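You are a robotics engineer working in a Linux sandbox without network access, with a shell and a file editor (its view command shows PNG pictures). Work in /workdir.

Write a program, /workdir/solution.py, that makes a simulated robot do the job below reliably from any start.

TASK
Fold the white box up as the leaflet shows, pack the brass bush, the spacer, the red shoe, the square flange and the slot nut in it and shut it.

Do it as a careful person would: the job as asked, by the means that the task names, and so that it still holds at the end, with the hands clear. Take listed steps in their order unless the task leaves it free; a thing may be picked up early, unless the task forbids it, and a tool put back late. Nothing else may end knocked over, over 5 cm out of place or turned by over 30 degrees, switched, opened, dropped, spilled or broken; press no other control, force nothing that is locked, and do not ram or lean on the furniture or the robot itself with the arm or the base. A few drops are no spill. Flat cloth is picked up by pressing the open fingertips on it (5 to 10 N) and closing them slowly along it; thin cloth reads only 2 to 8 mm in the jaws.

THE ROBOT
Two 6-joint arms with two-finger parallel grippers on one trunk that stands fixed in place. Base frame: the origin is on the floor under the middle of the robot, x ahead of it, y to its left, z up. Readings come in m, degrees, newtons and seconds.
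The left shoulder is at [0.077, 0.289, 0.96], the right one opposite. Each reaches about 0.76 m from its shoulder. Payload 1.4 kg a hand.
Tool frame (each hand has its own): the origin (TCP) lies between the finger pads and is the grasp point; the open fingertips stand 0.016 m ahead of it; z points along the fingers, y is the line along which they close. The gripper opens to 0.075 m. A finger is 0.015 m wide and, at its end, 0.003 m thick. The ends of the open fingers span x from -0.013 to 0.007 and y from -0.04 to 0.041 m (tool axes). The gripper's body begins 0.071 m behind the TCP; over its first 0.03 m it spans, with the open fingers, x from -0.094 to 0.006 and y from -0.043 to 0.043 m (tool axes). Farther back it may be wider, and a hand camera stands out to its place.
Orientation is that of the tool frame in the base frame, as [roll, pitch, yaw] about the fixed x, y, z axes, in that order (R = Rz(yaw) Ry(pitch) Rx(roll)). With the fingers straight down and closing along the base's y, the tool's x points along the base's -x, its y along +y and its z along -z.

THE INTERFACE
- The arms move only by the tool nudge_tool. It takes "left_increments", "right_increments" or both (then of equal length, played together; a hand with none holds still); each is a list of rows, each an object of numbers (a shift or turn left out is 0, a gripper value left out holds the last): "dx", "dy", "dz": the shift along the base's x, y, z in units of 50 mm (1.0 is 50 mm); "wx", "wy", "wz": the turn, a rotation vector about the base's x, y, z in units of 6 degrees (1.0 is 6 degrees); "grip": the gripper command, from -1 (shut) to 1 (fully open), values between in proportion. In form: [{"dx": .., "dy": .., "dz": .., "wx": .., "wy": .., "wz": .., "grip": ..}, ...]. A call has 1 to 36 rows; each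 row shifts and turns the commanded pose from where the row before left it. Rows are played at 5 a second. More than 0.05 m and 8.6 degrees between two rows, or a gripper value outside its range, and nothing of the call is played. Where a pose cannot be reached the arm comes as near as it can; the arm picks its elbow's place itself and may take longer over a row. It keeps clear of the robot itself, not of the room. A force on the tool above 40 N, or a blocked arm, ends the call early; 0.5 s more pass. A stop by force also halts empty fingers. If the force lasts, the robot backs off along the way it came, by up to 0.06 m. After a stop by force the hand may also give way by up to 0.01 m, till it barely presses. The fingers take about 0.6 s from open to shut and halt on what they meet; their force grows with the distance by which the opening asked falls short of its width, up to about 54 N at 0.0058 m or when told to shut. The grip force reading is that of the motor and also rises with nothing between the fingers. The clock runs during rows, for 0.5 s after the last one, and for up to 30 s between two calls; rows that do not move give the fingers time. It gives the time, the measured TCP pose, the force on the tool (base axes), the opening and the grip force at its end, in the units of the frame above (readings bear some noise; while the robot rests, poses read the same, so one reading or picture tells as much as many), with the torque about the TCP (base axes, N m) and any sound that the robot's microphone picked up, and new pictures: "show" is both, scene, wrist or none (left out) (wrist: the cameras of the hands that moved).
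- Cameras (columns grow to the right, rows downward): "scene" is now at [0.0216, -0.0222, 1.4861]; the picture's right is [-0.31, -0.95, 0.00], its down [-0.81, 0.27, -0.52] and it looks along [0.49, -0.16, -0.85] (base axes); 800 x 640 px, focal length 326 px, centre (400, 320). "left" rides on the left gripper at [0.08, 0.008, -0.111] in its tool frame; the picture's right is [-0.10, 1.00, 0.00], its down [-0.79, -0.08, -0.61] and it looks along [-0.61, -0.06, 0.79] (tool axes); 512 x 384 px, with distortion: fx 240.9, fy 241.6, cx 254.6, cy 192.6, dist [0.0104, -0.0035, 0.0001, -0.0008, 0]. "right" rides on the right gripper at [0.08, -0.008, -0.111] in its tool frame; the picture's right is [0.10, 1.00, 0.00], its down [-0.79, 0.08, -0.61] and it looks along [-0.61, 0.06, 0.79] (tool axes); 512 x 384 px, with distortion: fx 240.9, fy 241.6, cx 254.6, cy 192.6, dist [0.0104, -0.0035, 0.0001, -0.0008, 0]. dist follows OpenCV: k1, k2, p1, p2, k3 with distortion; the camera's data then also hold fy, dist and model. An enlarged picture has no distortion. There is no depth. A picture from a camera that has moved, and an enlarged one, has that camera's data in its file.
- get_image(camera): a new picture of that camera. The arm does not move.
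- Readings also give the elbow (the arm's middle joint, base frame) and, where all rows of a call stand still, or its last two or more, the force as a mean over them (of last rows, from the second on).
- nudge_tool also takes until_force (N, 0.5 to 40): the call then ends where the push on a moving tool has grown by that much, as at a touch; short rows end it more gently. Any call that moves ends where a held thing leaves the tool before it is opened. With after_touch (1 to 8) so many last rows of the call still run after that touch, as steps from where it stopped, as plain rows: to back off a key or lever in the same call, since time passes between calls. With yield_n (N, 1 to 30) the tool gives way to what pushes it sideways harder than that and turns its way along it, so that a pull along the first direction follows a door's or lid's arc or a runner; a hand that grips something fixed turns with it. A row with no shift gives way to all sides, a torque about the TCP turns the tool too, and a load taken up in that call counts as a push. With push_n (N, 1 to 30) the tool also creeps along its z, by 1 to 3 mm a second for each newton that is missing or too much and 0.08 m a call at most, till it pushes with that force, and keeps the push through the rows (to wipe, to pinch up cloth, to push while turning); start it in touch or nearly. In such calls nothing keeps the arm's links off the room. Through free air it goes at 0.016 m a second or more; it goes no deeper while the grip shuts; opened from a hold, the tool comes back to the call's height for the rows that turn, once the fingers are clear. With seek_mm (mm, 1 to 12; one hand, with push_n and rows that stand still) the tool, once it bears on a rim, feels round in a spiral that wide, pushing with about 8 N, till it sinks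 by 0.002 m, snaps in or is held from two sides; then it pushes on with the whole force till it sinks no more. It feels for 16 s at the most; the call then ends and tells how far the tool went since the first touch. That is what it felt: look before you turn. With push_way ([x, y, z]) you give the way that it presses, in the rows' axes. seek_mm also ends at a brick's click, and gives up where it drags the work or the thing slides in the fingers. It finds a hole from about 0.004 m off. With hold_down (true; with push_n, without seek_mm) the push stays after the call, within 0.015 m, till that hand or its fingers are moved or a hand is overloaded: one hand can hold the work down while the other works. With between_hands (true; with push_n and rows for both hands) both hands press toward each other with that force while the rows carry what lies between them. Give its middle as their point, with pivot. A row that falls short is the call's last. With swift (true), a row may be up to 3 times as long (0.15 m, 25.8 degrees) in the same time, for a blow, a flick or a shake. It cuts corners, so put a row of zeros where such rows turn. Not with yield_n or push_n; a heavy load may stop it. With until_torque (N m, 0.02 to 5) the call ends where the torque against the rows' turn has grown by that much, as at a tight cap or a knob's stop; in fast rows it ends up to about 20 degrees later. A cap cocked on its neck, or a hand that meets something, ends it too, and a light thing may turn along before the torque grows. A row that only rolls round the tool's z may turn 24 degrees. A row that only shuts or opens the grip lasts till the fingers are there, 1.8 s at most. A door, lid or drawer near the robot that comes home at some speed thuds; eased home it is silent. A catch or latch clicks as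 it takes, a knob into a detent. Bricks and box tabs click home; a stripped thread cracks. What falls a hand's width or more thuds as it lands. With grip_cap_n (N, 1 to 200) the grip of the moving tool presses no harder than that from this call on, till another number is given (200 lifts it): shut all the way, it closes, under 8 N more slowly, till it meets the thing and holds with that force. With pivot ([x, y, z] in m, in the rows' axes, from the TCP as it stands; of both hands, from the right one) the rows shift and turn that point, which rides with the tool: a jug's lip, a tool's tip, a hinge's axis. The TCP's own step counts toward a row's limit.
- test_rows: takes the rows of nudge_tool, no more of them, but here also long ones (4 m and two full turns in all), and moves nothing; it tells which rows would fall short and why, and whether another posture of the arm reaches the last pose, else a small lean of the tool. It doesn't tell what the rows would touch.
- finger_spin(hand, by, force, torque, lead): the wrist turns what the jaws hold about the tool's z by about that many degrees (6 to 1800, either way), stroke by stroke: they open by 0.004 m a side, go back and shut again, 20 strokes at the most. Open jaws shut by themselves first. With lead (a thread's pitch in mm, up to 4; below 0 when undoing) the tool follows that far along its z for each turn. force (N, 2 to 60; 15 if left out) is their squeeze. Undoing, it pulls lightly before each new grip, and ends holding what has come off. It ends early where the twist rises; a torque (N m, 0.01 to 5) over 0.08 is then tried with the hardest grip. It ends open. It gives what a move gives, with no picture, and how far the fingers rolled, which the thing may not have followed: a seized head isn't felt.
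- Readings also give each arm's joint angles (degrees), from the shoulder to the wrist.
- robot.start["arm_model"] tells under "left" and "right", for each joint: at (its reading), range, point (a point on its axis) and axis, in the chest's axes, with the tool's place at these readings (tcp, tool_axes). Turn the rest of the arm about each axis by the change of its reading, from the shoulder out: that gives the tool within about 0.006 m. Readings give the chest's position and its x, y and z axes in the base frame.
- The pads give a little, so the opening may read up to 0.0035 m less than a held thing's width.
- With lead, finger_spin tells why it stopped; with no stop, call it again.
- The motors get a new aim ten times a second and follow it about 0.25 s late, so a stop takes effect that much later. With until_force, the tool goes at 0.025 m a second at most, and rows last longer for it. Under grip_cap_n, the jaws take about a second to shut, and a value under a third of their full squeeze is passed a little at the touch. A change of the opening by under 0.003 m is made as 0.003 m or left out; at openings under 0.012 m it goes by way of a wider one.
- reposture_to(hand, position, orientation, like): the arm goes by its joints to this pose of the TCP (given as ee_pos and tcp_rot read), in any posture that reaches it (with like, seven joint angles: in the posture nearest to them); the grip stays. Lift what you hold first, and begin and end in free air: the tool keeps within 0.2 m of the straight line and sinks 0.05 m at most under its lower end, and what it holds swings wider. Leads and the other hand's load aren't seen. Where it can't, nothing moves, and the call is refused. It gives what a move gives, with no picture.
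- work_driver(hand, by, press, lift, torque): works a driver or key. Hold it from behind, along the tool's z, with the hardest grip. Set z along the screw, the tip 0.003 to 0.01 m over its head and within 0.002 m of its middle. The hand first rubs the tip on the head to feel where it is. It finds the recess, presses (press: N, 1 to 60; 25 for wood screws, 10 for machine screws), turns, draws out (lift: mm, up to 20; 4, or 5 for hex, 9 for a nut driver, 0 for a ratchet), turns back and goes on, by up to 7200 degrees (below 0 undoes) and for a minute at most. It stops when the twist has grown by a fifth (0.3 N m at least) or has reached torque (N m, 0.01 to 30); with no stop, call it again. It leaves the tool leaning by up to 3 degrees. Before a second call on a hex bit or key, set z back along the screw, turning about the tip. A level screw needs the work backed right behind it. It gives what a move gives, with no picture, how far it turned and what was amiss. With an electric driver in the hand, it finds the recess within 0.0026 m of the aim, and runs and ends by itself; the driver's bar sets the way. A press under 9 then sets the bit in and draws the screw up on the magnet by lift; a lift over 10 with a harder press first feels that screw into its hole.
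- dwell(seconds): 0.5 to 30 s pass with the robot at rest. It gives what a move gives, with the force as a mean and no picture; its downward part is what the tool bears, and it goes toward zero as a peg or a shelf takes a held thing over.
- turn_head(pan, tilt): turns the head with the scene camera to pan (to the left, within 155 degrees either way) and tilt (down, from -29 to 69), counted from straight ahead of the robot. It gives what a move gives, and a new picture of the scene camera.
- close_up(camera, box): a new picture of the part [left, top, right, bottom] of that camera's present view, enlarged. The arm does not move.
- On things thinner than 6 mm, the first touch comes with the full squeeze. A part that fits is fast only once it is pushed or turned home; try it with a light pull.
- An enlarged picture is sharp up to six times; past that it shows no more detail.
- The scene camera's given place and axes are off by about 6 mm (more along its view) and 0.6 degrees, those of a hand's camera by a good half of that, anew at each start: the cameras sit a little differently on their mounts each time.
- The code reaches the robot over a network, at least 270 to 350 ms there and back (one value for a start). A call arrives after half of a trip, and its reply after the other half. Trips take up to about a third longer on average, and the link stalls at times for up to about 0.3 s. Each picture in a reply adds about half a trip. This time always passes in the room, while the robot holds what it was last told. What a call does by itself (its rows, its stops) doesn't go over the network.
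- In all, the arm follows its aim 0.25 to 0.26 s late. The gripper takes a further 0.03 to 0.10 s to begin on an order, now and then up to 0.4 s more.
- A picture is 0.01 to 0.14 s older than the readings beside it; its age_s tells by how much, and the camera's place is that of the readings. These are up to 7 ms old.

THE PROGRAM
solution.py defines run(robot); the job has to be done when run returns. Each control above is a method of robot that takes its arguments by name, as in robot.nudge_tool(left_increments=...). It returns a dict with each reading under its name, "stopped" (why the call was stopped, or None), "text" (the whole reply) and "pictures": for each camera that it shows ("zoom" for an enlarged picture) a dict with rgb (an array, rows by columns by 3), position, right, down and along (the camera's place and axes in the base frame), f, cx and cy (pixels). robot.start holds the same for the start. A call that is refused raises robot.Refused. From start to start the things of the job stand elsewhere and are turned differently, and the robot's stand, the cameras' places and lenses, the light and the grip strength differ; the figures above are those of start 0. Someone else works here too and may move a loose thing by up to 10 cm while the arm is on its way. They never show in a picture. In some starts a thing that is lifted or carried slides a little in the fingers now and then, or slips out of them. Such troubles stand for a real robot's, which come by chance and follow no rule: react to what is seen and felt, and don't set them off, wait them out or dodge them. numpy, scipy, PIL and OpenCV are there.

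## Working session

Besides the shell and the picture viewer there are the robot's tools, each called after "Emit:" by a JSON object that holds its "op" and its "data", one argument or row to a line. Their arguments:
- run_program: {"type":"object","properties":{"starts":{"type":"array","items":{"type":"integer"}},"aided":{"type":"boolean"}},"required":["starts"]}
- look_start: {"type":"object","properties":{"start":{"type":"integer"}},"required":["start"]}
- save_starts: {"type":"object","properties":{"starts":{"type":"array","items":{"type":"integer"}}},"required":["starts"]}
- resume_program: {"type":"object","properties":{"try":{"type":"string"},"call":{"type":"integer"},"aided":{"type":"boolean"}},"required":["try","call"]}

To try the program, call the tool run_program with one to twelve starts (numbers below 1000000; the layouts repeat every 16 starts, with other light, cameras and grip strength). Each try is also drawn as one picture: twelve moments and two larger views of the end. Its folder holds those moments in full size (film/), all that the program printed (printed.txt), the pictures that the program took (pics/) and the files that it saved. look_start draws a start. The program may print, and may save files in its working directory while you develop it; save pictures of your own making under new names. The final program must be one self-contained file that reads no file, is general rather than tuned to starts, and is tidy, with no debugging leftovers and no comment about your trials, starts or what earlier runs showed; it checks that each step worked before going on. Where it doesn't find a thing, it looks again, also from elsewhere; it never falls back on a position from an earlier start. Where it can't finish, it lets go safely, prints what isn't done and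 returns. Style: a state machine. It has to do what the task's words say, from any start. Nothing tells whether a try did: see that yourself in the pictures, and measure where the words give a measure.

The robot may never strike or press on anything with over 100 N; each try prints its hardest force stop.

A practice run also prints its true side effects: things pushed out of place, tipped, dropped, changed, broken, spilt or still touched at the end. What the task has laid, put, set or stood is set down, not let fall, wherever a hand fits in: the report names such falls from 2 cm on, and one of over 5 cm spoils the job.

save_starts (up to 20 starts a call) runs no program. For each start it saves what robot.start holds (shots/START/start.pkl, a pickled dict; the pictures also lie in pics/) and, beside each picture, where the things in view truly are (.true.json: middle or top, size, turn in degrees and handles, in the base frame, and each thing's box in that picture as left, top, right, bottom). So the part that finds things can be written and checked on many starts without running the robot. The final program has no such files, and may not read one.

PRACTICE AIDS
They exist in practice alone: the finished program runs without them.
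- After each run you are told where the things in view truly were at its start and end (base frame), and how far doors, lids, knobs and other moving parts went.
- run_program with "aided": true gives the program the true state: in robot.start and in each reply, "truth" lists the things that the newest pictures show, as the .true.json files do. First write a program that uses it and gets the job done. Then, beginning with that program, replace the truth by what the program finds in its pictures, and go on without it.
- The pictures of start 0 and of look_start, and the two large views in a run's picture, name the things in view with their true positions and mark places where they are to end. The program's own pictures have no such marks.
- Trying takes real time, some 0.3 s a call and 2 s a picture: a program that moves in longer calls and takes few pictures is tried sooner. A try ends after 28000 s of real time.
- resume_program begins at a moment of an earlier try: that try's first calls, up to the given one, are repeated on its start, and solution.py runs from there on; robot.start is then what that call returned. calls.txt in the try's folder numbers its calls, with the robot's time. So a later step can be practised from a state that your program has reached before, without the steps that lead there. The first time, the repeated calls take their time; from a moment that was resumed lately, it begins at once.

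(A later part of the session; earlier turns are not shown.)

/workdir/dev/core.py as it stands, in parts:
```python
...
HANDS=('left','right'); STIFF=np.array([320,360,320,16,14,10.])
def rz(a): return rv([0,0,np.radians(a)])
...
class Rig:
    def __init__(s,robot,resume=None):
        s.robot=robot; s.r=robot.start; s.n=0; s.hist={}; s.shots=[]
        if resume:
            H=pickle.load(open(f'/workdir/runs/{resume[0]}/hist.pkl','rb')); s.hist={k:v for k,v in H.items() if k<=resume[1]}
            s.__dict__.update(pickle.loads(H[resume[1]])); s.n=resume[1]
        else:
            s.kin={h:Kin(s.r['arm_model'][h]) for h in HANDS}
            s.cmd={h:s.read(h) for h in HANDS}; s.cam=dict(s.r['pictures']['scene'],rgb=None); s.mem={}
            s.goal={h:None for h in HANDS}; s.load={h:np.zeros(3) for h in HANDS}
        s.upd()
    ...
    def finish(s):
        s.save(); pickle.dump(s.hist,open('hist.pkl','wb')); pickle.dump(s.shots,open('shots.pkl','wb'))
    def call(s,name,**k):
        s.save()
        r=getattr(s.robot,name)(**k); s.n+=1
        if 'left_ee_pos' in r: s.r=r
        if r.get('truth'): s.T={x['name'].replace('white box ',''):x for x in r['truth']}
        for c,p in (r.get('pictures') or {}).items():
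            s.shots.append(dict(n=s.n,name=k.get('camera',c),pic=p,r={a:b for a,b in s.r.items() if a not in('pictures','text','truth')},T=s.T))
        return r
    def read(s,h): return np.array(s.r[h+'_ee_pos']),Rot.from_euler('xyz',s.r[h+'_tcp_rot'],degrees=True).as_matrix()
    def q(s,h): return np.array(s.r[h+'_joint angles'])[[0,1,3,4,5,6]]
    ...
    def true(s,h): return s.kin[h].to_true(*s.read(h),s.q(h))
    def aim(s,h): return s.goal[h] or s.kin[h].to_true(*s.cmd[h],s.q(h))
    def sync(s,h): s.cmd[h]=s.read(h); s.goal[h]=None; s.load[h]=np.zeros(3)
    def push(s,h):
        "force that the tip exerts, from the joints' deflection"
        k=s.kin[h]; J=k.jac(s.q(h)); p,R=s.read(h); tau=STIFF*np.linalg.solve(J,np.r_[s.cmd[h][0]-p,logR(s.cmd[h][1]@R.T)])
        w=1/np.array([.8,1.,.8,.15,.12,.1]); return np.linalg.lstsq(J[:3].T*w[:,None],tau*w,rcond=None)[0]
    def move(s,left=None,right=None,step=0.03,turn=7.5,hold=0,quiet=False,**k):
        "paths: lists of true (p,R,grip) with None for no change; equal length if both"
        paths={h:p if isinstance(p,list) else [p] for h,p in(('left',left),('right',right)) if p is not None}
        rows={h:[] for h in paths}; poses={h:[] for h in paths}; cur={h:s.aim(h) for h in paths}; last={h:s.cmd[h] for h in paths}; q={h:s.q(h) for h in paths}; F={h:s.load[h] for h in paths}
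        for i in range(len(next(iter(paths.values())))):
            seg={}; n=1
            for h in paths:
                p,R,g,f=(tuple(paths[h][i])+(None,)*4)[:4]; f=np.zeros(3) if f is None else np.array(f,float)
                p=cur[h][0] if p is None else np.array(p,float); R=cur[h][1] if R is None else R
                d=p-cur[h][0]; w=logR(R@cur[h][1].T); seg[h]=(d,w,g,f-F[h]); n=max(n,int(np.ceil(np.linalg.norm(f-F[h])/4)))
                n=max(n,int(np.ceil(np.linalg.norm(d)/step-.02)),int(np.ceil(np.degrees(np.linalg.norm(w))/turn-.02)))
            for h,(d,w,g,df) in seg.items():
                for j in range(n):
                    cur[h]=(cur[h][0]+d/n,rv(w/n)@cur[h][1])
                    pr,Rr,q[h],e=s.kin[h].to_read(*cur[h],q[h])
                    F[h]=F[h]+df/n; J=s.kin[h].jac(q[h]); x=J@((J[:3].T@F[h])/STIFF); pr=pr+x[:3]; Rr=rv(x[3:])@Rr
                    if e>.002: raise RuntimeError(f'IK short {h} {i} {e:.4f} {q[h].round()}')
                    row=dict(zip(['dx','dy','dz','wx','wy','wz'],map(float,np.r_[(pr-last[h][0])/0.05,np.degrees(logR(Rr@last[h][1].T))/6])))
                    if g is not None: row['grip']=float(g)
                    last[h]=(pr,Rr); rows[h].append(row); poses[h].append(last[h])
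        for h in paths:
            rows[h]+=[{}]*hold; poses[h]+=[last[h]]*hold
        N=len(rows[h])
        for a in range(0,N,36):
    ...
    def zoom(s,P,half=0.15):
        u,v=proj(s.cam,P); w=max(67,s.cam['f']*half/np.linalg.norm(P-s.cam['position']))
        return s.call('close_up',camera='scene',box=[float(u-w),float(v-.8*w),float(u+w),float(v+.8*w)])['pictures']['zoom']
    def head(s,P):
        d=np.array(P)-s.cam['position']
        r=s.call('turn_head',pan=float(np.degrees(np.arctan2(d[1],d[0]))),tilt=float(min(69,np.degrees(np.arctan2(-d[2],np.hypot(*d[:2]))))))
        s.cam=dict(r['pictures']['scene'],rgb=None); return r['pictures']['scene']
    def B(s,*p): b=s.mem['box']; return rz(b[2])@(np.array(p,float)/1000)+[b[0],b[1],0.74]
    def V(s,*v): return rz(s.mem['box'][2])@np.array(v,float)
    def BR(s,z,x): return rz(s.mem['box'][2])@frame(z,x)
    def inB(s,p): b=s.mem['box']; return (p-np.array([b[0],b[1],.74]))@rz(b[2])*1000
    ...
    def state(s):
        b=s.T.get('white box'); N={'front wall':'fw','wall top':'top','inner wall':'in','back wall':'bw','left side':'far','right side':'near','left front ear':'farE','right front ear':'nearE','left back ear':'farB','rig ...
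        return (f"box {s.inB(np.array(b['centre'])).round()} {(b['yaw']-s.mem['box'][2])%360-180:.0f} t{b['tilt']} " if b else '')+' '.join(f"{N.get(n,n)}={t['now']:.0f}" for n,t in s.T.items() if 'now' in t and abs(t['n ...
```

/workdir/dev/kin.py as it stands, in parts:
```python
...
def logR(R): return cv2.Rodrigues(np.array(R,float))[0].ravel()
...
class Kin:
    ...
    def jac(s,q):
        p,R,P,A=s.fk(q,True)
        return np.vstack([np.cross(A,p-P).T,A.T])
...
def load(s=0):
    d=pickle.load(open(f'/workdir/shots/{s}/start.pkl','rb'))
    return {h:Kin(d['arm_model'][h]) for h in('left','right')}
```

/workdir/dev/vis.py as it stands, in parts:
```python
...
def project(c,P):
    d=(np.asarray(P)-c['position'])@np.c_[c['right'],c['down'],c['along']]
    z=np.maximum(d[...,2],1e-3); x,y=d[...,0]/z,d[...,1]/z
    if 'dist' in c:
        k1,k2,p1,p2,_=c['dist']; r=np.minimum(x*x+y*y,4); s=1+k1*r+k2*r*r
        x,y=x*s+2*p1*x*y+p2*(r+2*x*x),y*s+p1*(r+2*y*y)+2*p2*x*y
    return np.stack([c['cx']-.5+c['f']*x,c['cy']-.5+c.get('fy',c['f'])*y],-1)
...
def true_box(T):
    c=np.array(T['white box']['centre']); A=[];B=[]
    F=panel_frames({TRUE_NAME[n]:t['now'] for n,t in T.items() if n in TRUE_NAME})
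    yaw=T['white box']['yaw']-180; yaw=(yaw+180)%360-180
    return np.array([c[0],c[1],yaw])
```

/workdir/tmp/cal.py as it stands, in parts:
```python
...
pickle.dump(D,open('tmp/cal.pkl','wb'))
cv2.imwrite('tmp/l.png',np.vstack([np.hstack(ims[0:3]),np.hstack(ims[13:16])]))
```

```bash
cd /workdir; python3 - <<'E'
s=open('dev/core.py').read()
s=s.replace("s.load={h:np.zeros(3) for h in HANDS}","s.load={h:np.zeros(6) for h in HANDS}").replace("s.load[h]=np.zeros(3)","s.load[h]=np.zeros(6)")
s=s.replace("F={h:s.load[h] for h in paths}","F={h:np.r_[s.load[h],0,0,0][:6] for h in paths}")
s=s.replace("f=np.zeros(3) if f is None else np.array(f,float)","f=np.zeros(6) if f is None else np.r_[f,0.,0,0][:6]")
s=s.replace("x=J@((J[:3].T@F[h])/STIFF)","x=J@((J.T@F[h])/STIFF)")
s=s.replace("    def move(s,","""    def wrench(s,h):
        k=s.kin[h]; J=k.jac(s.q(h)); p,R=s.read(h); tau=STIFF*np.linalg.solve(J,np.r_[s.cmd[h][0]-p,logR(s.cmd[h][1]@R.T)])
        return np.linalg.solve(J.T,tau)
    def move(s,""")
s+='''
def wr(F,r): return np.r_[F,np.cross(r,F)]
def gripv(gap): return gap/75*2-1
'''
open('dev/core.py','w').write(s)
E
cat > solution.py <<'E'
import sys; sys.path.insert(0,'/workdir/dev')
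from vis import *
def run(robot):
    g=Rig(robot)
    try: go(g)
    except RuntimeError as e: print(e)
    finally: g.finish()
def go(g):
    for h,t in pickle.load(open('/workdir/dev/th7.pkl','rb')).items(): g.kin[h].th=t
    g.mem['box']=np.array([0.3421,-0.155,13.6]); B=g.B; V=g.V
    g.head(B(0,0,0)); h='right'
    def pose(t,gap,X=76,z=2.3,N=0,grip=None,Y=0):
        R=g.BR([np.sin(np.radians(t)),0,-np.cos(np.radians(t))],[0,-1,0]); s=np.sign(R[:,1]@V(1,0,0))
        r=R@np.array([0,-s*gap/2000,.016])
        return (B(X,Y,z)-r,R,grip,wr([0,0,-N],r))
    def pr(tag):
        p,R=g.true(h); s=np.sign(R[:,1]@V(1,0,0)); gap=g.r[h+'_finger_gap']
        print(g.n,tag,'in',g.inB(p+R@[0,-s*gap/2,.016]).round(1),'out',g.inB(p+R@[0,s*gap/2,.016]).round(1),'gap',gap,'gf',g.r[h+'_grip_force'],'push',(g.push(h)@rz(13.6)).round(1),g.state())
    g.move(right=[pose(-2,66,z=100,grip=gripv(66)),pose(-2,66,z=10)]); pr('above')
    g.move(right=[pose(-2,66,z=3),pose(-2,66,N=20)],step=.005); pr('press')
    g.move(right=[pose(-2,60,N=20,grip=-1)],grip_cap_n=14,hold=3); pr('pinch')
    g.zoom(B(100,0,20),.1)
    for t in(0,2,4,7,10,14,18,22,26,30):
        g.move(right=[pose(t,g.r[h+'_finger_gap']*1000,N=20)]); pr(f't{t}')
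    g.zoom(B(100,0,20),.1)
    g.move(right=[pose(30,66,N=20,grip=1)]); pr('open')
E
```

```text
(no output)
```

Emit:
{"op": "run_program", "data": {
  "starts": [7],
  "aided": true
}}

```text
start 7: the program ran to its end; ended at 26 s after 17 calls; force stops 0; side effects: sample box is still touched; picture: runs/019_start7/film.png
truly, at the start (base frame, m): white box middle [0.342, -0.155, 0.741], turned -166.0 degrees; brass bush middle [0.438, 0.231, 0.75], turned -85.0 degrees; white box inside top [0.343, -0.157, 0.743], turned -166.0 degrees; spacer middle [0.276, 0.083, 0.748], turned -139.0 degrees; red shoe middle [0.55, 0.161, 0.749], turned -103.0 degrees; square flange middle [0.328, 0.235, 0.748], turned -97.0 degrees; slot nut middle [0.357, 0.159, 0.75], turned -176.0 degrees; white box right front ear middle [0.209, -0.077, 0.741], turned to -0.0 degrees (shut 90.0, open 0.0); white box front wall middle [0.317, -0.052, 0.741], turned to -0.0 degrees (shut 90.0, open 0.0); white box wall top middle [0.311, -0.025, 0.741], turned to -0.0 degrees (shut 90.0, open 0.0); white box inner wall middle [0.304, 0.002, 0.741], turned to 0.0 degrees (shut 90.0, open 0.0); spring collet middle [0.409, 0.404, 0.762], turned 0.0 degrees; white box right side middle [0.234, -0.181, 0.741], turned to 0.0 degrees (shut 90.0, open 0.0); twist drill middle [0.509, 0.404, 0.802], turned 0.0 degrees; white box left front ear middle [0.425, -0.025, 0.741], turned to -0.0 degrees (shut 90.0, open 0.0); spring collet middle [0.409, 0.459, 0.762], turned 0.0 degrees
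truly, at the end (base frame, m): white box middle [0.349, -0.153, 0.741], turned -167.0 degrees; brass bush middle [0.438, 0.231, 0.75], turned -85.0 degrees; white box inside top [0.349, -0.154, 0.743], turned -167.0 degrees; spacer middle [0.276, 0.083, 0.748], turned -139.0 degrees; red shoe middle [0.55, 0.161, 0.749], turned -103.0 degrees; square flange middle [0.328, 0.235, 0.748], turned -97.0 degrees; slot nut middle [0.357, 0.159, 0.75], turned -176.0 degrees; white box left side middle [0.457, -0.128, 0.742], turned to 1.9 degrees (shut 90.0, open 0.0); white box left front ear middle [0.433, -0.023, 0.742], turned to 0.0 degrees (shut 90.0, open 0.0); white box left back ear middle [0.48, -0.231, 0.742], turned to 0.1 degrees (shut 90.0, open 0.0); white box front wall middle [0.325, -0.049, 0.742], turned to 0.1 degrees (shut 90.0, open 0.0); white box back wall middle [0.372, -0.256, 0.741], turned to 0.1 degrees (shut 90.0, open 0.0); white box wall top middle [0.319, -0.022, 0.742], turned to -0.0 degrees (shut 90.0, open 0.0); white box inner wall middle [0.313, 0.005, 0.742], turned to -0.0 degrees (shut 90.0, open 0.0); white box right side middle [0.24, -0.177, 0.742], turned to 0.0 degrees (shut 90.0, open 0.0); box leaflet middle [0.68, -0.148, 0.873], turned -91.0 degrees
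truly, parts that move: white box right front ear turns from 90 (shut) to 0 (open) degrees: -0 at the start, -0 to -0 on the way, -0 at the end; white box front wall turns from 90 (shut) to 0 (open) degrees: -0 at the start, -0 to 0.1 on the way, 0.1 at the end; white box wall top turns from 90 (shut) to 0 (open) degrees: -0 at the start, -0 to -0 on the way, -0 at the end; white box inner wall turns from 90 (shut) to 0 (open) degrees: 0 at the start, 0 to 0 on the way, -0 at the end; white box right side turns from 90 (shut) to 0 (open) degrees: 0 at the start, 0 to 0 on the way, 0 at the end; white box left front ear turns from 90 (shut) to 0 (open) degrees: -0 at the start, -0 to -0 on the way, 0 at the end; white box left side turns from 90 (shut) to 0 (open) degrees: 0 at the start, 0 to 14.8 on the way, 1.9 at the end; white box left back ear turns from 90 (shut) to 0 (open) degrees: 0 at the start, 0 to 0.1 on the way, 0.1 at the end
2 above in [75.5  0.8 11.3] out [141.5   0.5   9.1] gap 0.066 gf 0.1 push [ 0.2 -0.5 -1.9] box [-0.  0.  1.] 0 t0 
3 press in [76.2  2.5  0.5] out [142.2   2.3  -1.4] gap 0.066 gf 0.1 push [  2.5  -0.3 -17.3] box [-0.  0.  1.] 0 t0 
4 pinch in [76.6  1.7  0.1] out [135.7   1.6  -1.7] gap 0.0592 gf 12.1 push [  2.3  -0.1 -16.9] box [ 1. -0.  1.] 0 t0 
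6 t0 in [76.1  1.8  0.5] out [135.3   1.6   0.5] gap 0.0592 gf 11.0 push [  2.2  -0.3 -17.8] box [ 1. -0.  1.] 0 t0 far=2
7 t2 in [75.9  2.1  0.7] out [135.1   1.9   2.5] gap 0.0592 gf 10.9 push [  2.2  -0.5 -18.5] box [ 1. -0.  1.] 0 t0 far=5
8 t4 in [75.9  1.8  0.8] out [134.7   1.7   4.6] gap 0.059 gf 10.2 push [  2.1  -0.5 -18.4] box [ 1. -0.  1.] 0 t0 far=7
9 t7 in [75.3  2.   0.9] out [133.7   1.9   7.9] gap 0.0588 gf 9.0 push [  2.1  -0.5 -18.3] box [ 1. -0.  1.] 0 t0 far=11
10 t10 in [75.   2.   0.3] out [132.6   1.9  10.3] gap 0.0584 gf 15.0 push [  1.6  -0.3 -17.3] box [ 1. -0.  1.] 0 t0 far=15
11 t14 in [80.2  1.   1.2] out [96.5  0.8  4.2] gap 0.0166 gf 0.1 push [  4.1  -0.9 -17.8] box [4. 0. 1.] -1 t0 far=2
12 t18 in [79.9  0.7  0.6] out [79.9  0.7  0.6] gap 0.0 gf 13.5 push [ -1.2   0.7 -13.9] box [7. 0. 1.] -1 t0 far=2
13 t22 in [78.4  1.9 -0.3] out [78.4  1.9 -0.3] gap 0.0 gf 13.4 push [-6.2  1.8 -8.1] box [7. 0. 1.] -1 t0 far=2
14 t26 in [78.   0.9 -0.7] out [78.   0.9 -0.7] gap 0.0 gf 13.1 push [-8.1  2.8 -6.6] box [7. 0. 1.] -1 t0 far=2
15 t30 in [77.2 -0.4 -1.6] out [77.2 -0.4 -1.6] gap 0.0 gf 13.6 push [-11.    3.9  -3.3] box [7. 0. 1.] -1 t0 far=2
17 open in [78.6 -0.2 -0.1] out [141.8  -0.2  38.3] gap 0.074 gf 0.1 push [-8.1  3.  -6.7] box [7. 0. 1.] -1 t0 far=2
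```

```bash
cd /workdir; cat > solution.py <<'E'
import sys; sys.path.insert(0,'/workdir/dev')
from vis import *
def run(robot):
    g=Rig(robot,resume=('019_start7',3))
    try: go(g)
    except RuntimeError as e: print(e)
    finally: g.finish()
def go(g):
    B=g.B; V=g.V; h='right'
    def pose(t,gap,X=76,z=2.3,N=0,grip=None,Y=0):
        R=g.BR([np.sin(np.radians(t)),0,-np.cos(np.radians(t))],[0,-1,0]); s=np.sign(R[:,1]@V(1,0,0))
        r=R@np.array([0,-s*gap/2000,.016])
        return (B(X,Y,z)-r,R,grip,wr([0,0,-N],r))
    def pr(tag):
        p,R=g.true(h); s=np.sign(R[:,1]@V(1,0,0)); gap=g.r[h+'_finger_gap']
        print(g.n,tag,'in',g.inB(p+R@[0,-s*gap/2,.016]).round(1),'out',g.inB(p+R@[0,s*gap/2,.016]).round(1),'gap',gap,'gf',g.r[h+'_grip_force'],g.state(),g.T['left side']['now'])
    for ts in((10,),(6,10,13),(6,10,14,18),(6,10,14,18,22)):
        g.move(right=[pose(-2,60,N=25,grip=-1)],grip_cap_n=18,hold=3); pr('pinch')
        for t in ts:
            g.move(right=[pose(t,g.r[h+'_finger_gap']*1000,N=25)],turn=4); pr(f't{t}')
        g.move(right=[pose(t,70,N=20,grip=gripv(70))],hold=1); pr('open')
        g.move(right=[pose(-2,70,N=20)]); 
E
```

```text
(no output)
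```

Emit:
{"op": "resume_program", "data": {
  "try": "019_start7",
  "call": 3,
  "aided": true
}}

```text
start 7: the program ran to its end; ended at 46 s after 25 calls; force stops 0; side effects: sample box is still touched; sample box left side is still touched; picture: runs/020_start7/film.png
truly, at the start (base frame, m): white box middle [0.342, -0.155, 0.741], turned -166.0 degrees; brass bush middle [0.438, 0.231, 0.75], turned -85.0 degrees; white box inside top [0.343, -0.157, 0.743], turned -166.0 degrees; spacer middle [0.276, 0.083, 0.748], turned -139.0 degrees; red shoe middle [0.55, 0.161, 0.749], turned -103.0 degrees; square flange middle [0.328, 0.235, 0.748], turned -97.0 degrees; slot nut middle [0.357, 0.159, 0.75], turned -176.0 degrees; white box right front ear middle [0.209, -0.077, 0.741], turned to -0.0 degrees (shut 90.0, open 0.0); white box front wall middle [0.317, -0.052, 0.741], turned to -0.0 degrees (shut 90.0, open 0.0); white box wall top middle [0.311, -0.025, 0.741], turned to -0.0 degrees (shut 90.0, open 0.0); white box inner wall middle [0.304, 0.002, 0.741], turned to 0.0 degrees (shut 90.0, open 0.0); spring collet middle [0.409, 0.404, 0.762], turned 0.0 degrees; white box right side middle [0.234, -0.181, 0.741], turned to 0.0 degrees (shut 90.0, open 0.0); twist drill middle [0.509, 0.404, 0.802], turned 0.0 degrees; white box left front ear middle [0.425, -0.025, 0.741], turned to -0.0 degrees (shut 90.0, open 0.0); spring collet middle [0.409, 0.459, 0.762], turned 0.0 degrees
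truly, at the end (base frame, m): white box middle [0.343, -0.155, 0.741], turned -167.0 degrees; brass bush middle [0.438, 0.231, 0.75], turned -85.0 degrees; white box inside top [0.343, -0.156, 0.743], turned -167.0 degrees; spacer middle [0.276, 0.083, 0.748], turned -139.0 degrees; red shoe middle [0.55, 0.161, 0.749], turned -103.0 degrees; square flange middle [0.328, 0.235, 0.748], turned -97.0 degrees; slot nut middle [0.357, 0.159, 0.75], turned -176.0 degrees; white box left side middle [0.451, -0.129, 0.746], turned to 11.2 degrees (shut 90.0, open 0.0); white box left front ear middle [0.426, -0.025, 0.746], turned to -0.0 degrees (shut 90.0, open 0.0); white box left back ear middle [0.475, -0.232, 0.746], turned to 0.1 degrees (shut 90.0, open 0.0); white box front wall middle [0.318, -0.051, 0.742], turned to 0.0 degrees (shut 90.0, open 0.0); white box back wall middle [0.368, -0.258, 0.742], turned to 0.2 degrees (shut 90.0, open 0.0); white box wall top middle [0.312, -0.024, 0.742], turned to -0.0 degrees (shut 90.0, open 0.0); white box inner wall middle [0.306, 0.002, 0.742], turned to -0.0 degrees (shut 90.0, open 0.0); box leaflet middle [0.68, -0.148, 0.873], turned -91.0 degrees; white box right side middle [0.235, -0.181, 0.742], turned to -0.0 degrees (shut 90.0, open 0.0)
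truly, parts that move: white box right front ear turns from 90 (shut) to 0 (open) degrees: -0 at the start, -0 to -0 on the way, -0 at the end; white box front wall turns from 90 (shut) to 0 (open) degrees: -0 at the start, -0 to -0 on the way, 0 at the end; white box wall top turns from 90 (shut) to 0 (open) degrees: -0 at the start, -0 to -0 on the way, -0 at the end; white box inner wall turns from 90 (shut) to 0 (open) degrees: 0 at the start, 0 to 0 on the way, -0 at the end; white box right side turns from 90 (shut) to 0 (open) degrees: 0 at the start, 0 to 0 on the way, -0 at the end; white box left front ear turns from 90 (shut) to 0 (open) degrees: -0 at the start, -0 to -0 on the way, -0 at the end; white box left side turns from 90 (shut) to 0 (open) degrees: 0 at the start, 0 to 34.3 on the way, 11.2 at the end; white box left back ear turns from 90 (shut) to 0 (open) degrees: 0 at the start, 0 to 0.1 on the way, 0.1 at the end
4 pinch in [76.4  2.  -0.3] out [135.6   1.8  -2.6] gap 0.0592 gf 16.3 box [-0.  0.  1.] 0 t0  0.1
5 t10 in [73.9  1.8 -0.1] out [131.5   1.6   9.5] gap 0.0584 gf 17.2 box [-0.  0.  1.] 0 t0 far=15 15.2
6 open in [75.3  1.3  0.8] out [144.3   1.3  12.7] gap 0.07 gf 0.1 box [-0.  0.  1.] 0 t0  0.1
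8 pinch in [76.5  1.8 -0.3] out [135.7   1.7  -2.2] gap 0.0592 gf 14.9 box [ 1. -0.  1.] 0 t0  0.4
9 t6 in [75.3  1.8 -0.2] out [133.8   1.8   5.8] gap 0.0588 gf 14.9 box [ 1. -0.  1.] 0 t0 far=10 10.2
10 t10 in [73.9  1.5 -0.3] out [131.3   1.4   9.2] gap 0.0582 gf 15.2 box [ 1. -0.  1.] 0 t0 far=15 15.0
11 t13 in [73.5  1.5 -0.4] out [130.1   1.5  12.1] gap 0.058 gf 14.3 box [ 1. -0.  1.] 0 t0 far=19 18.9
12 open in [75.8  0.9  0.7] out [144.    1.   16.5] gap 0.07 gf 0.0 box [ 1. -0.  1.] 0 t0 far=3 2.7
14 pinch in [77.8  1.6 -0.2] out [136.    1.7  -1.9] gap 0.0582 gf 16.6 box [ 1. -0.  1.] -1 t0 far=3 2.7
15 t6 in [76.1  1.9 -0. ] out [133.6   1.9   5.9] gap 0.0578 gf 15.9 box [ 1. -0.  1.] -1 t0 far=12 12.2
16 t10 in [75.2  2.  -0.4] out [131.9   2.    9.2] gap 0.0576 gf 14.4 box [ 1. -0.  1.] -1 t0 far=17 17.0
17 t14 in [74.9  1.3 -0.3] out [130.5   1.3  13.1] gap 0.0572 gf 14.7 box [ 1. -0.  1.] -1 t0 far=22 22.0
18 t18 in [76.8  0.1 -0.8] out [127.5   0.1  15.4] gap 0.0532 gf 9.8 box [ 1. -0.  1.] -1 t0 far=26 26.0
19 open in [81.5  0.6  0.8] out [147.7   0.7  23.8] gap 0.07 gf 0.1 box [ 1. -0.  1.] -1 t0 far=8 7.6
21 pinch in [84.4  1.9 -0.2] out [135.4   2.   -1. ] gap 0.051 gf 15.4 box [ 1. -0.  1.] -1 t0 far=9 9.1
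22 t6 in [82.5  2.1 -0.2] out [132.7   2.3   6.1] gap 0.0506 gf 15.4 box [ 1. -0.  1.] -1 t0 far=18 18.4
23 t10 in [81.   2.2 -0.6] out [130.3   2.5   8.8] gap 0.0502 gf 14.0 box [ 1. -0.  1.] -1 t0 far=23 22.7
24 t14 in [84.4  1.2 -0.5] out [128.6   1.4  11.5] gap 0.0458 gf 15.5 box [ 1. -0.  1.] -1 t0 far=26 26.4
25 t18 in [82.5  2.  -1. ] out [125.5   2.3  14.1] gap 0.0456 gf 14.9 box [ 1. -0.  1.] -1 t0 far=31 30.7
26 t22 in [81.7  1.7 -1.4] out [123.7   2.   16.3] gap 0.0456 gf 14.3 box [ 1. -0.  1.] -1 t0 far=34 34.3
27 open in [85.   0.9  0.7] out [147.9   1.1  28.6] gap 0.0688 gf 0.0 box [ 1. -0.  1.] -1 t0 far=11 11.4
```

```bash
cd /workdir
cat > solution.py <<'E'
import sys; sys.path.insert(0,'/workdir/dev')
from vis import *
def run(robot):
    g=Rig(robot,resume=('020_start7',27))
    try: go(g)
    except RuntimeError as e: print(e)
    finally: g.finish()
TIP=np.array([0,0,.016])
def go(g):
    B=g.B; V=g.V; h='right'; E=np.array([.006,0,.016]); Y=-20
    R=g.BR([0,0,-1],[-1,0,0])
    g.move(right=[(g.aim(h)[0]+[0,0,.05],None),(B(165,Y,50),R,-1)],grip_cap_n=200)
    L=g.BR([0,-.5,-1],[-1,0,0])
    g.move(left=[(B(-20,80,100),L,-1),(B(-30,50,10)-L@TIP,L),(B(-30,50,2)-L@TIP,L,None,[0,0,-20])]); g.pr('hold','left')
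    g.move(right=[(B(145,Y,10)-R@E,R),(B(145,Y,2)-R@E,R),(B(136,Y,2)-R@E,R)],step=.01); g.pr('at','right',E)
    def arc(a,d=8): a=np.radians(a); return B(86.5+49*np.cos(a),Y,1.4+49*np.sin(a)-d)-R@E
    for a in(15,25,35,45,55,65,75):
        g.move(right=[(arc(a,10),R,None,V(-4,0,0))],step=.01); g.pr(f'a{a}','right',E)
    g.move(right=[(B(150,Y,30)-R@E,R)]); g.pr('rel','right',E)
    for x,z in((86,35),(70,35),(55,30),(45,20),(45,8)):
        g.move(right=[(B(130,Y,25)-R@E,R),(B(100,Y,35)-R@E,R),(B(x,Y,max(z,30))-R@E,R),(B(x,Y,z)-R@E,R)],step=.015,hold=2); g.pr(f'A{x},{z}','right',E)
        g.move(right=[(B(x,Y,40)-R@E,R),(B(135,Y,40)-R@E,R)]); g.pr(f'rel','right',E)
    g.call('dwell',seconds=20); g.pr('dwell','right'); g.zoom(B(60,0,20),.15)
E
```

```text
(no output)
```

Emit:
{"op": "resume_program", "data": {
  "try": "020_start7",
  "call": 27,
  "aided": true
}}

```text
start 7: the program ran to its end; ended at 108 s after 23 calls; force stops 0; side effects: sample box is still touched; picture: runs/021_start7/film.png
truly, at the start (base frame, m): white box middle [0.342, -0.155, 0.741], turned -166.0 degrees; brass bush middle [0.438, 0.231, 0.75], turned -85.0 degrees; white box inside top [0.343, -0.157, 0.743], turned -166.0 degrees; spacer middle [0.276, 0.083, 0.748], turned -139.0 degrees; red shoe middle [0.55, 0.161, 0.749], turned -103.0 degrees; square flange middle [0.328, 0.235, 0.748], turned -97.0 degrees; slot nut middle [0.357, 0.159, 0.75], turned -176.0 degrees; white box right front ear middle [0.209, -0.077, 0.741], turned to -0.0 degrees (shut 90.0, open 0.0); white box front wall middle [0.317, -0.052, 0.741], turned to -0.0 degrees (shut 90.0, open 0.0); white box wall top middle [0.311, -0.025, 0.741], turned to -0.0 degrees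 (shut 90.0, open 0.0); white box inner wall middle [0.304, 0.002, 0.741], turned to 0.0 degrees (shut 90.0, open 0.0); spring collet middle [0.409, 0.404, 0.762], turned 0.0 degrees; white box right side middle [0.234, -0.181, 0.741], turned to 0.0 degrees (shut 90.0, open 0.0); twist drill middle [0.509, 0.404, 0.802], turned 0.0 degrees; white box left front ear middle [0.425, -0.025, 0.741], turned to -0.0 degrees (shut 90.0, open 0.0); spring collet middle [0.409, 0.459, 0.762], turned 0.0 degrees
truly, at the end (base frame, m): white box middle [0.334, -0.161, 0.741], turned -166.0 degrees; brass bush middle [0.438, 0.231, 0.75], turned -85.0 degrees; white box inside top [0.334, -0.163, 0.743], turned -166.0 degrees; spacer middle [0.276, 0.083, 0.748], turned -139.0 degrees; red shoe middle [0.55, 0.161, 0.749], turned -103.0 degrees; square flange middle [0.328, 0.235, 0.748], turned -97.0 degrees; slot nut middle [0.357, 0.159, 0.75], turned -176.0 degrees; white box front wall middle [0.307, -0.058, 0.742], turned to 0.1 degrees (shut 90.0, open 0.0); white box left side middle [0.439, -0.134, 0.752], turned to 25.1 degrees (shut 90.0, open 0.0); white box wall top middle [0.3, -0.031, 0.742], turned to 0.0 degrees (shut 90.0, open 0.0); white box inner wall middle [0.293, -0.005, 0.742], turned to 0.0 degrees (shut 90.0, open 0.0); white box right front ear middle [0.199, -0.085, 0.742], turned to 0.1 degrees (shut 90.0, open 0.0); white box left back ear middle [0.465, -0.236, 0.752], turned to 0.1 degrees (shut 90.0, open 0.0); white box right side middle [0.226, -0.189, 0.742], turned to 0.1 degrees (shut 90.0, open 0.0); white box left front ear middle [0.412, -0.03, 0.752], turned to -0.0 degrees (shut 90.0, open 0.0); white box back wall middle [0.36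, -0.264, 0.741], turned to 0.0 degrees (shut 90.0, open 0.0)
truly, parts that move: white box right front ear turns from 90 (shut) to 0 (open) degrees: -0 at the start, -0 to 0.1 on the way, 0.1 at the end; white box front wall turns from 90 (shut) to 0 (open) degrees: -0 at the start, -0 to 0.1 on the way, 0.1 at the end; white box wall top turns from 90 (shut) to 0 (open) degrees: -0 at the start, -0 to -0 on the way, 0 at the end; white box inner wall turns from 90 (shut) to 0 (open) degrees: 0 at the start, 0 to 0 on the way, 0 at the end; white box right side turns from 90 (shut) to 0 (open) degrees: 0 at the start, 0 to 0.1 on the way, 0.1 at the end; white box left front ear turns from 90 (shut) to 0 (open) degrees: -0 at the start, -0 to -0 on the way, -0 at the end; white box left side turns from 90 (shut) to 0 (open) degrees: 0 at the start, 0 to 56.5 on the way, 25.1 at the end; white box left back ear turns from 90 (shut) to 0 (open) degrees: 0 at the start, 0 to 0.1 on the way, 0.1 at the end
29 hold l tip [-32.7  63.7  -5.9] push [ -0.7  -4.9 -23. ] box [-9. -2.  1.] 1 t0 far=11
30 at r tip [140.1 -20.1   1. ] push [-0.9  0.2  0.1] box [-9. -2.  1.] 1 t0 far=11
31 a15 r tip [126.3 -20.8   1.7] push [-1.9  0.1  3.2] box [-9. -2.  1.] 1 t0 far=11
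32 a25 r tip [124.1 -20.5  10. ] push [-2.1  0.   3. ] box [-9. -2.  1.] 1 t0 far=21
33 a35 r tip [122.5 -20.4  16.3] push [-2.6  0.   4. ] box [-9. -2.  1.] 1 t0 far=26
34 a45 r tip [119.7 -20.6  20.9] push [-3.  -0.1  6.8] box [-9. -2.  1.] 1 t0 far=33
35 a55 r tip [115.4 -20.9  26.8] push [-3.6  0.2  6.3] box [-9. -2.  1.] 0 t0 far=41
36 a65 r tip [109.6 -21.4  31.7] push [-4.   0.3  5.8] box [-9. -2.  1.] 0 t0 far=50
37 a75 r tip [105.  -21.4  35.2] push [-4.9  0.5  5.3] box [-9. -2.  1.] 0 t0 far=56
38 rel r tip [150.3 -20.2  30.2] push [-0.2  0.2 -1.2] box [-9. -2.  1.] 0 t0 far=25
39 A86,35 r tip [ 84.9 -21.1  33.3] push [0.5 0.3 1.7] box [-9. -2.  1.] 0 t0 far=25
40 rel r tip [135.2 -20.1  40.9] push [-0.3  0.2 -2.4] box [-9. -2.  1.] 0 t0 far=25
41 A70,35 r tip [ 68.7 -20.4  33.8] push [0.5 0.1 1.3] box [-9. -3.  1.] 0 t0 far=25
42 rel r tip [134.4 -19.5  40.6] push [ 0.1 -0.1 -0.7] box [-9. -3.  1.] 0 t0 far=25
43 A55,30 r tip [ 53.5 -21.2  28.5] push [0.6 0.3 2.3] box [-9. -3.  1.] 0 t0 far=25
44 rel r tip [134.3 -19.1  40.8] push [ 0.1 -0.2 -0.2] box [-9. -3.  1.] 0 t0 far=25
45 A45,20 r tip [ 43.4 -20.9  21.2] push [ 0.2  0.3 -0.8] box [-9. -3.  1.] 0 t0 far=25
46 rel r tip [134.6 -20.3  41.1] push [-0.1  0.2 -1.7] box [-9. -3.  1.] 0 t0 far=25
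47 A45,8 r tip [ 43.2 -20.1   9.3] push [ 0.2  0.2 -1.3] box [-9. -3.  1.] 0 t0 far=25
48 rel r tip [134.6 -19.7  40.7] push [-0.   0.  -1.1] box [-9. -3.  1.] 0 t0 far=25
49 dwell r tip [141.  -19.9  40.1] push [-0.  -0.  -0.2] box [-9. -4.  1.] 0 t0 far=25
```

```bash
cd /workdir; cat > solution.py <<'E'
import sys; sys.path.insert(0,'/workdir/dev')
from vis import *
def run(robot):
    g=Rig(robot,resume=('021_start7',38))
    try: go(g)
    except RuntimeError as e: print(e)
    finally: g.finish()
TIP=np.array([0,0,.016])
def go(g):
    B=g.B; V=g.V; h='right'; E=np.array([.006,0,.016]); Y=-20
    g.mem['box']=true_box(g.T)
    R=g.BR([0,0,-1],[-1,0,0])
    def arc(a,d=8,r=49): a=np.radians(a); return B(86.5+r*np.cos(a),Y,1.4+r*np.sin(a)-d)-R@E
    a0=25
    for a1 in(75,95,115,135,160):
        g.move(right=[(arc(a0,14,52)+V(.005,0,0),R)])
        A=np.linspace(a0,a1,8)
        g.move(right=[(arc(a,np.interp(a,[80,110],[12,0]),np.interp(a,[80,110],[49,40])),R,None,V(-5*np.sin(np.radians(a)),0,5*np.cos(np.radians(a)))) for a in A],hold=1); g.pr(f'a{a1}','right',E)
        g.move(right=[(arc(a,np.interp(a,[80,110],[12,0]),np.interp(a,[80,110],[49,40])),R) for a in A[::-2]]+[(B(150,Y,25)-R@E,R)]); g.pr('rel','right',E)
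        a0=g.T['left side']['now']
    g.zoom(B(60,0,20),.15)
E
```

```text
(no output)
```

Emit:
{"op": "resume_program", "data": {
  "try": "021_start7",
  "call": 38,
  "aided": true
}}

```text
start 7: the program ran to its end; ended at 95 s after 16 calls; force stops 0; side effects: sample box is still touched; picture: runs/022_start7/film.png
truly, at the start (base frame, m): white box middle [0.342, -0.155, 0.741], turned -166.0 degrees; brass bush middle [0.438, 0.231, 0.75], turned -85.0 degrees; white box inside top [0.343, -0.157, 0.743], turned -166.0 degrees; spacer middle [0.276, 0.083, 0.748], turned -139.0 degrees; red shoe middle [0.55, 0.161, 0.749], turned -103.0 degrees; square flange middle [0.328, 0.235, 0.748], turned -97.0 degrees; slot nut middle [0.357, 0.159, 0.75], turned -176.0 degrees; white box right front ear middle [0.209, -0.077, 0.741], turned to -0.0 degrees (shut 90.0, open 0.0); white box front wall middle [0.317, -0.052, 0.741], turned to -0.0 degrees (shut 90.0, open 0.0); white box wall top middle [0.311, -0.025, 0.741], turned to -0.0 degrees (shut 90.0, open 0.0); white box inner wall middle [0.304, 0.002, 0.741], turned to 0.0 degrees (shut 90.0, open 0.0); spring collet middle [0.409, 0.404, 0.762], turned 0.0 degrees; white box right side middle [0.234, -0.181, 0.741], turned to 0.0 degrees (shut 90.0, open 0.0); twist drill middle [0.509, 0.404, 0.802], turned 0.0 degrees; white box left front ear middle [0.425, -0.025, 0.741], turned to -0.0 degrees (shut 90.0, open 0.0); spring collet middle [0.409, 0.459, 0.762], turned 0.0 degrees
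truly, at the end (base frame, m): white box middle [0.333, -0.161, 0.741], turned -166.0 degrees; brass bush middle [0.438, 0.231, 0.75], turned -85.0 degrees; white box inside top [0.334, -0.162, 0.743], turned -166.0 degrees; spacer middle [0.276, 0.083, 0.748], turned -139.0 degrees; red shoe middle [0.55, 0.161, 0.749], turned -103.0 degrees; square flange middle [0.328, 0.235, 0.748], turned -97.0 degrees; slot nut middle [0.357, 0.159, 0.75], turned -176.0 degrees; white box front wall middle [0.307, -0.058, 0.742], turned to 0.1 degrees (shut 90.0, open 0.0); white box left side middle [0.421, -0.138, 0.766], turned to 79.5 degrees (shut 90.0, open 0.0); white box wall top middle [0.3, -0.031, 0.742], turned to 0.0 degrees (shut 90.0, open 0.0); white box inner wall middle [0.293, -0.004, 0.742], turned to 0.0 degrees (shut 90.0, open 0.0); white box right front ear middle [0.199, -0.084, 0.742], turned to 0.1 degrees (shut 90.0, open 0.0); white box left back ear middle [0.454, -0.238, 0.764], turned to -15.4 degrees (shut 90.0, open 0.0); white box right side middle [0.226, -0.188, 0.742], turned to 0.1 degrees (shut 90.0, open 0.0); white box left front ear middle [0.403, -0.033, 0.764], turned to -15.4 degrees (shut 90.0, open 0.0); white box back wall middle [0.36, -0.264, 0.742], turned to 0.1 degrees (shut 90.0, open 0.0)
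truly, parts that move: white box right front ear turns from 90 (shut) to 0 (open) degrees: -0 at the start, -0 to 0.1 on the way, 0.1 at the end; white box front wall turns from 90 (shut) to 0 (open) degrees: -0 at the start, -0 to 0.1 on the way, 0.1 at the end; white box wall top turns from 90 (shut) to 0 (open) degrees: -0 at the start, -0 to -0 on the way, 0 at the end; white box inner wall turns from 90 (shut) to 0 (open) degrees: 0 at the start, 0 to 0 on the way, 0 at the end; white box right side turns from 90 (shut) to 0 (open) degrees: 0 at the start, 0 to 0.1 on the way, 0.1 at the end; white box left front ear turns from 90 (shut) to 0 (open) degrees: -0 at the start, -23.6 to -0 on the way, -15.4 at the end; white box left side turns from 90 (shut) to 0 (open) degrees: 11.4 at the start, 11.4 to 146 on the way, 79.5 at the end; white box left back ear turns from 90 (shut) to 0 (open) degrees: 0.1 at the start, -23.5 to 0.1 on the way, -15.4 at the end
40 a75 r tip [ 99.9 -20.6  35.4] push [-4.8  0.2  2.9] box [-0. -1.  1.] 0 t0 far=74
41 rel r tip [149.8 -19.2  25.3] push [ 0.  -0.   0.2] box [-0. -1.  1.] 0 t0 far=36
43 a95 r tip [ 82.2 -20.   36.8] push [-4.5 -0.2  2.9] box [-1. -1.  1.] 0 t0 far=96
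44 rel r tip [150.5 -18.7  25.7] push [-0.2 -0.1 -0.8] box [-1. -1.  1.] 0 t0 far=48
46 a115 r tip [ 68.6 -19.4  34.7] push [-3.7 -0.4  3.3] box [-1. -1.  1.] 0 t0 far=118
47 rel r tip [150.5 -18.3  25. ] push [-0.2 -0.3 -1.1] box [-1. -1.  1.] 0 t0 far=59
49 a135 r tip [ 57.8 -19.3  28.1] push [-3.2 -0.2 -0.8] box [-1. -1.  1.] 0 t0 far=136 farB=-3 farE=-3
50 rel r tip [149.9 -19.2  25.1] push [ 0.  -0.2 -0.1] box [-1. -2.  1.] 0 t0 far=71 farB=-1 farE=-1
52 a160 r tip [ 51.1 -19.8  22. ] push [ -3.6   0.8 -19.3] box [-1. -2.  1.] 0 t0 far=146 farB=-24 farE=-24
53 rel r tip [151.4 -19.4  26. ] push [-0.6  0.1 -3.8] box [-1. -2.  1.] 0 t0 far=80 farB=-15 farE=-15
```

```bash
cd /workdir
python3 - <<'E'
import json,glob,sys
sys.path.insert(0,'dev')
from vis import *
for s in range(16):
    T={}
    for f in glob.glob(f'shots/{s}/pics/*.true.json'):
        d=json.load(open(f)); 
        for x in (d if isinstance(d,list) else d['things']): T[x['name']]=x
    b=T['white box']; yaw=(b['yaw'])%360-180; c=np.array(b['centre'])
    def inB(p): return ((np.array(p)-c)@rz(yaw)*1000)[:2].round().astype(int).tolist()
    print(s,c[:2],yaw,' '.join(f"{n.split()[-1]}{inB(T[n]['centre'])}" for n in('brass bush','spacer','red shoe','square flange','slot nut','box leaflet') if n in T), (T['box leaflet']['yaw']+90-yaw) if 'box leaflet' in T else '')
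E
```

```text
0 [ 0.467 -0.279] -11.0 bush[-47, 217] spacer[-79, 418] shoe[17, 240] flange[-65, 310] nut[130, 345] 
1 [ 0.419 -0.306] -12.0 bush[123, 224] spacer[105, 414] shoe[-45, 418] flange[-22, 245] nut[4, 334] 
2 [ 0.48  -0.227] -17.0 bush[-124, 200] spacer[44, 287] shoe[-159, 287] flange[-59, 277] nut[-105, 388] 
3 [ 0.422 -0.192] -13.0 bush[-91, 252] spacer[29, 376] shoe[126, 305] flange[-2, 280] nut[165, 389] 
4 [ 0.4   -0.234] -11.0 bush[-151, 214] spacer[62, 269] shoe[-139, 371] flange[-40, 338] nut[47, 343] 
5 [ 0.479 -0.129] 8.0 bush[237, 383] spacer[-28, 292] shoe[32, 255] flange[-19, 407] nut[134, 277] 
6 [ 0.412 -0.195] -17.0 bush[23, 241] spacer[55, 349] shoe[59, 181] flange[-41, 320] nut[-98, 160] 
7 [ 0.342 -0.155] 14.0 bush[187, 351] spacer[-6, 247] shoe[278, 256] flange[81, 382] nut[91, 301] 
8 [ 0.506 -0.106] 2.0 bush[115, 423] spacer[216, 215] shoe[-77, 404] flange[27, 243] nut[11, 319] 
9 [ 0.522 -0.107] -25.0 bush[-31, 407] spacer[10, 291] shoe[-113, 195] flange[-211, 188] nut[-167, 96] 
10 [ 0.499 -0.251] 31.0 bush[85, 359] spacer[356, 305] shoe[264, 165] flange[63, 291] nut[283, 334] 
11 [ 0.484 -0.326] 16.0 bush[94, 471] spacer[173, 312] shoe[-88, 227] flange[-11, 285] nut[116, 259] 
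12 [ 0.477 -0.137] -15.0 bush[69, 470] spacer[55, 353] shoe[-22, 355] flange[-105, 332] nut[-185, 403] 
13 [ 0.463 -0.19 ] -15.0 bush[-195, 208] spacer[103, 301] shoe[-65, 286] flange[-92, 352] nut[-110, 199] 
14 [ 0.452 -0.234] -13.0 bush[33, 315] spacer[-70, 276] shoe[-136, 337] flange[-158, 248] nut[21, 394] 
15 [ 0.472 -0.233] -22.0 bush[-66, 392] spacer[17, 307] shoe[-235, 77] flange[-87, 217] nut[-108, 300] 
```

```bash
cd /workdir; python3 - <<'E'
import json,glob,sys
sys.path.insert(0,'dev')
from vis import *
I=[]
for s in range(16):
    d=pickle.load(open(f'shots/{s}/start.pkl','rb')); c=d['pictures']['scene']
    c={k:(np.array(v) if isinstance(v,list) else v) for k,v in c.items()}
    xs=np.linspace(.9,.1,280); ys=np.linspace(.4,-.75,400); P=np.stack([xs[:,None]+0*ys,0*xs[:,None]+ys,0*xs[:,None]+0*ys+.74],-1)
    uv=project(c,P).astype('f4'); im=cv2.remap(np.ascontiguousarray(c['rgb'][...,::-1]),uv[...,0],uv[...,1],1)
    for x in(.2,.4,.6,.8): cv2.line(im,(0,int((.9-x)*350)),(8,int((.9-x)*350)),(0,255,255))
    for y in(.2,0,-.2,-.4,-.6): cv2.line(im,(int((.4-y)*348),270),(int((.4-y)*348),280),(0,255,255) if y else (0,0,255))
    cv2.putText(im,str(s),(12,16),0,.6,(0,255,255),2); I.append(im)
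cv2.imwrite('tmp/l.png',np.vstack([np.hstack(I[i:i+4]) for i in range(0,16,4)]))
E
```

```text
(no output)
```

View /workdir/tmp/l.png

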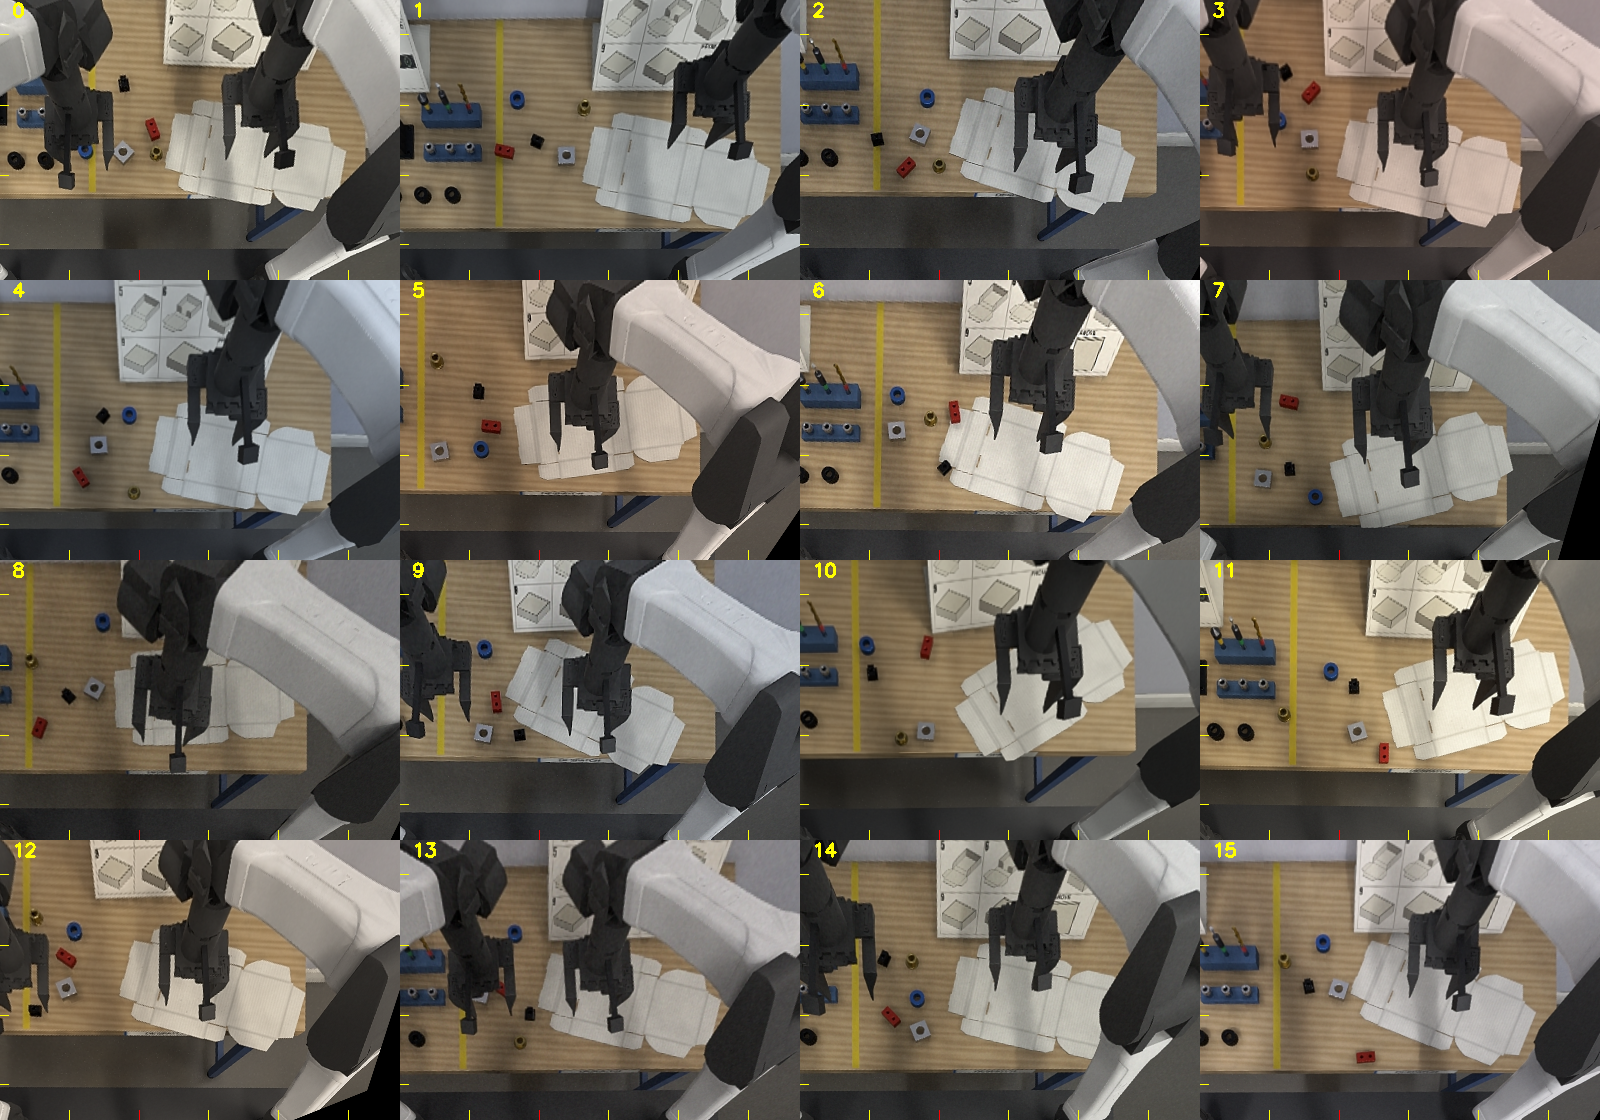

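```bash
cd /workdir
ls runs/022_start7/pics | tail -3
```

```text
072_zoom.json
072_zoom.png
```

```bash
cd /workdir; cp $(ls runs/022_start7/pics/*zoom*.png | tail -1) tmp/l.png
```

```text
(no output)
```

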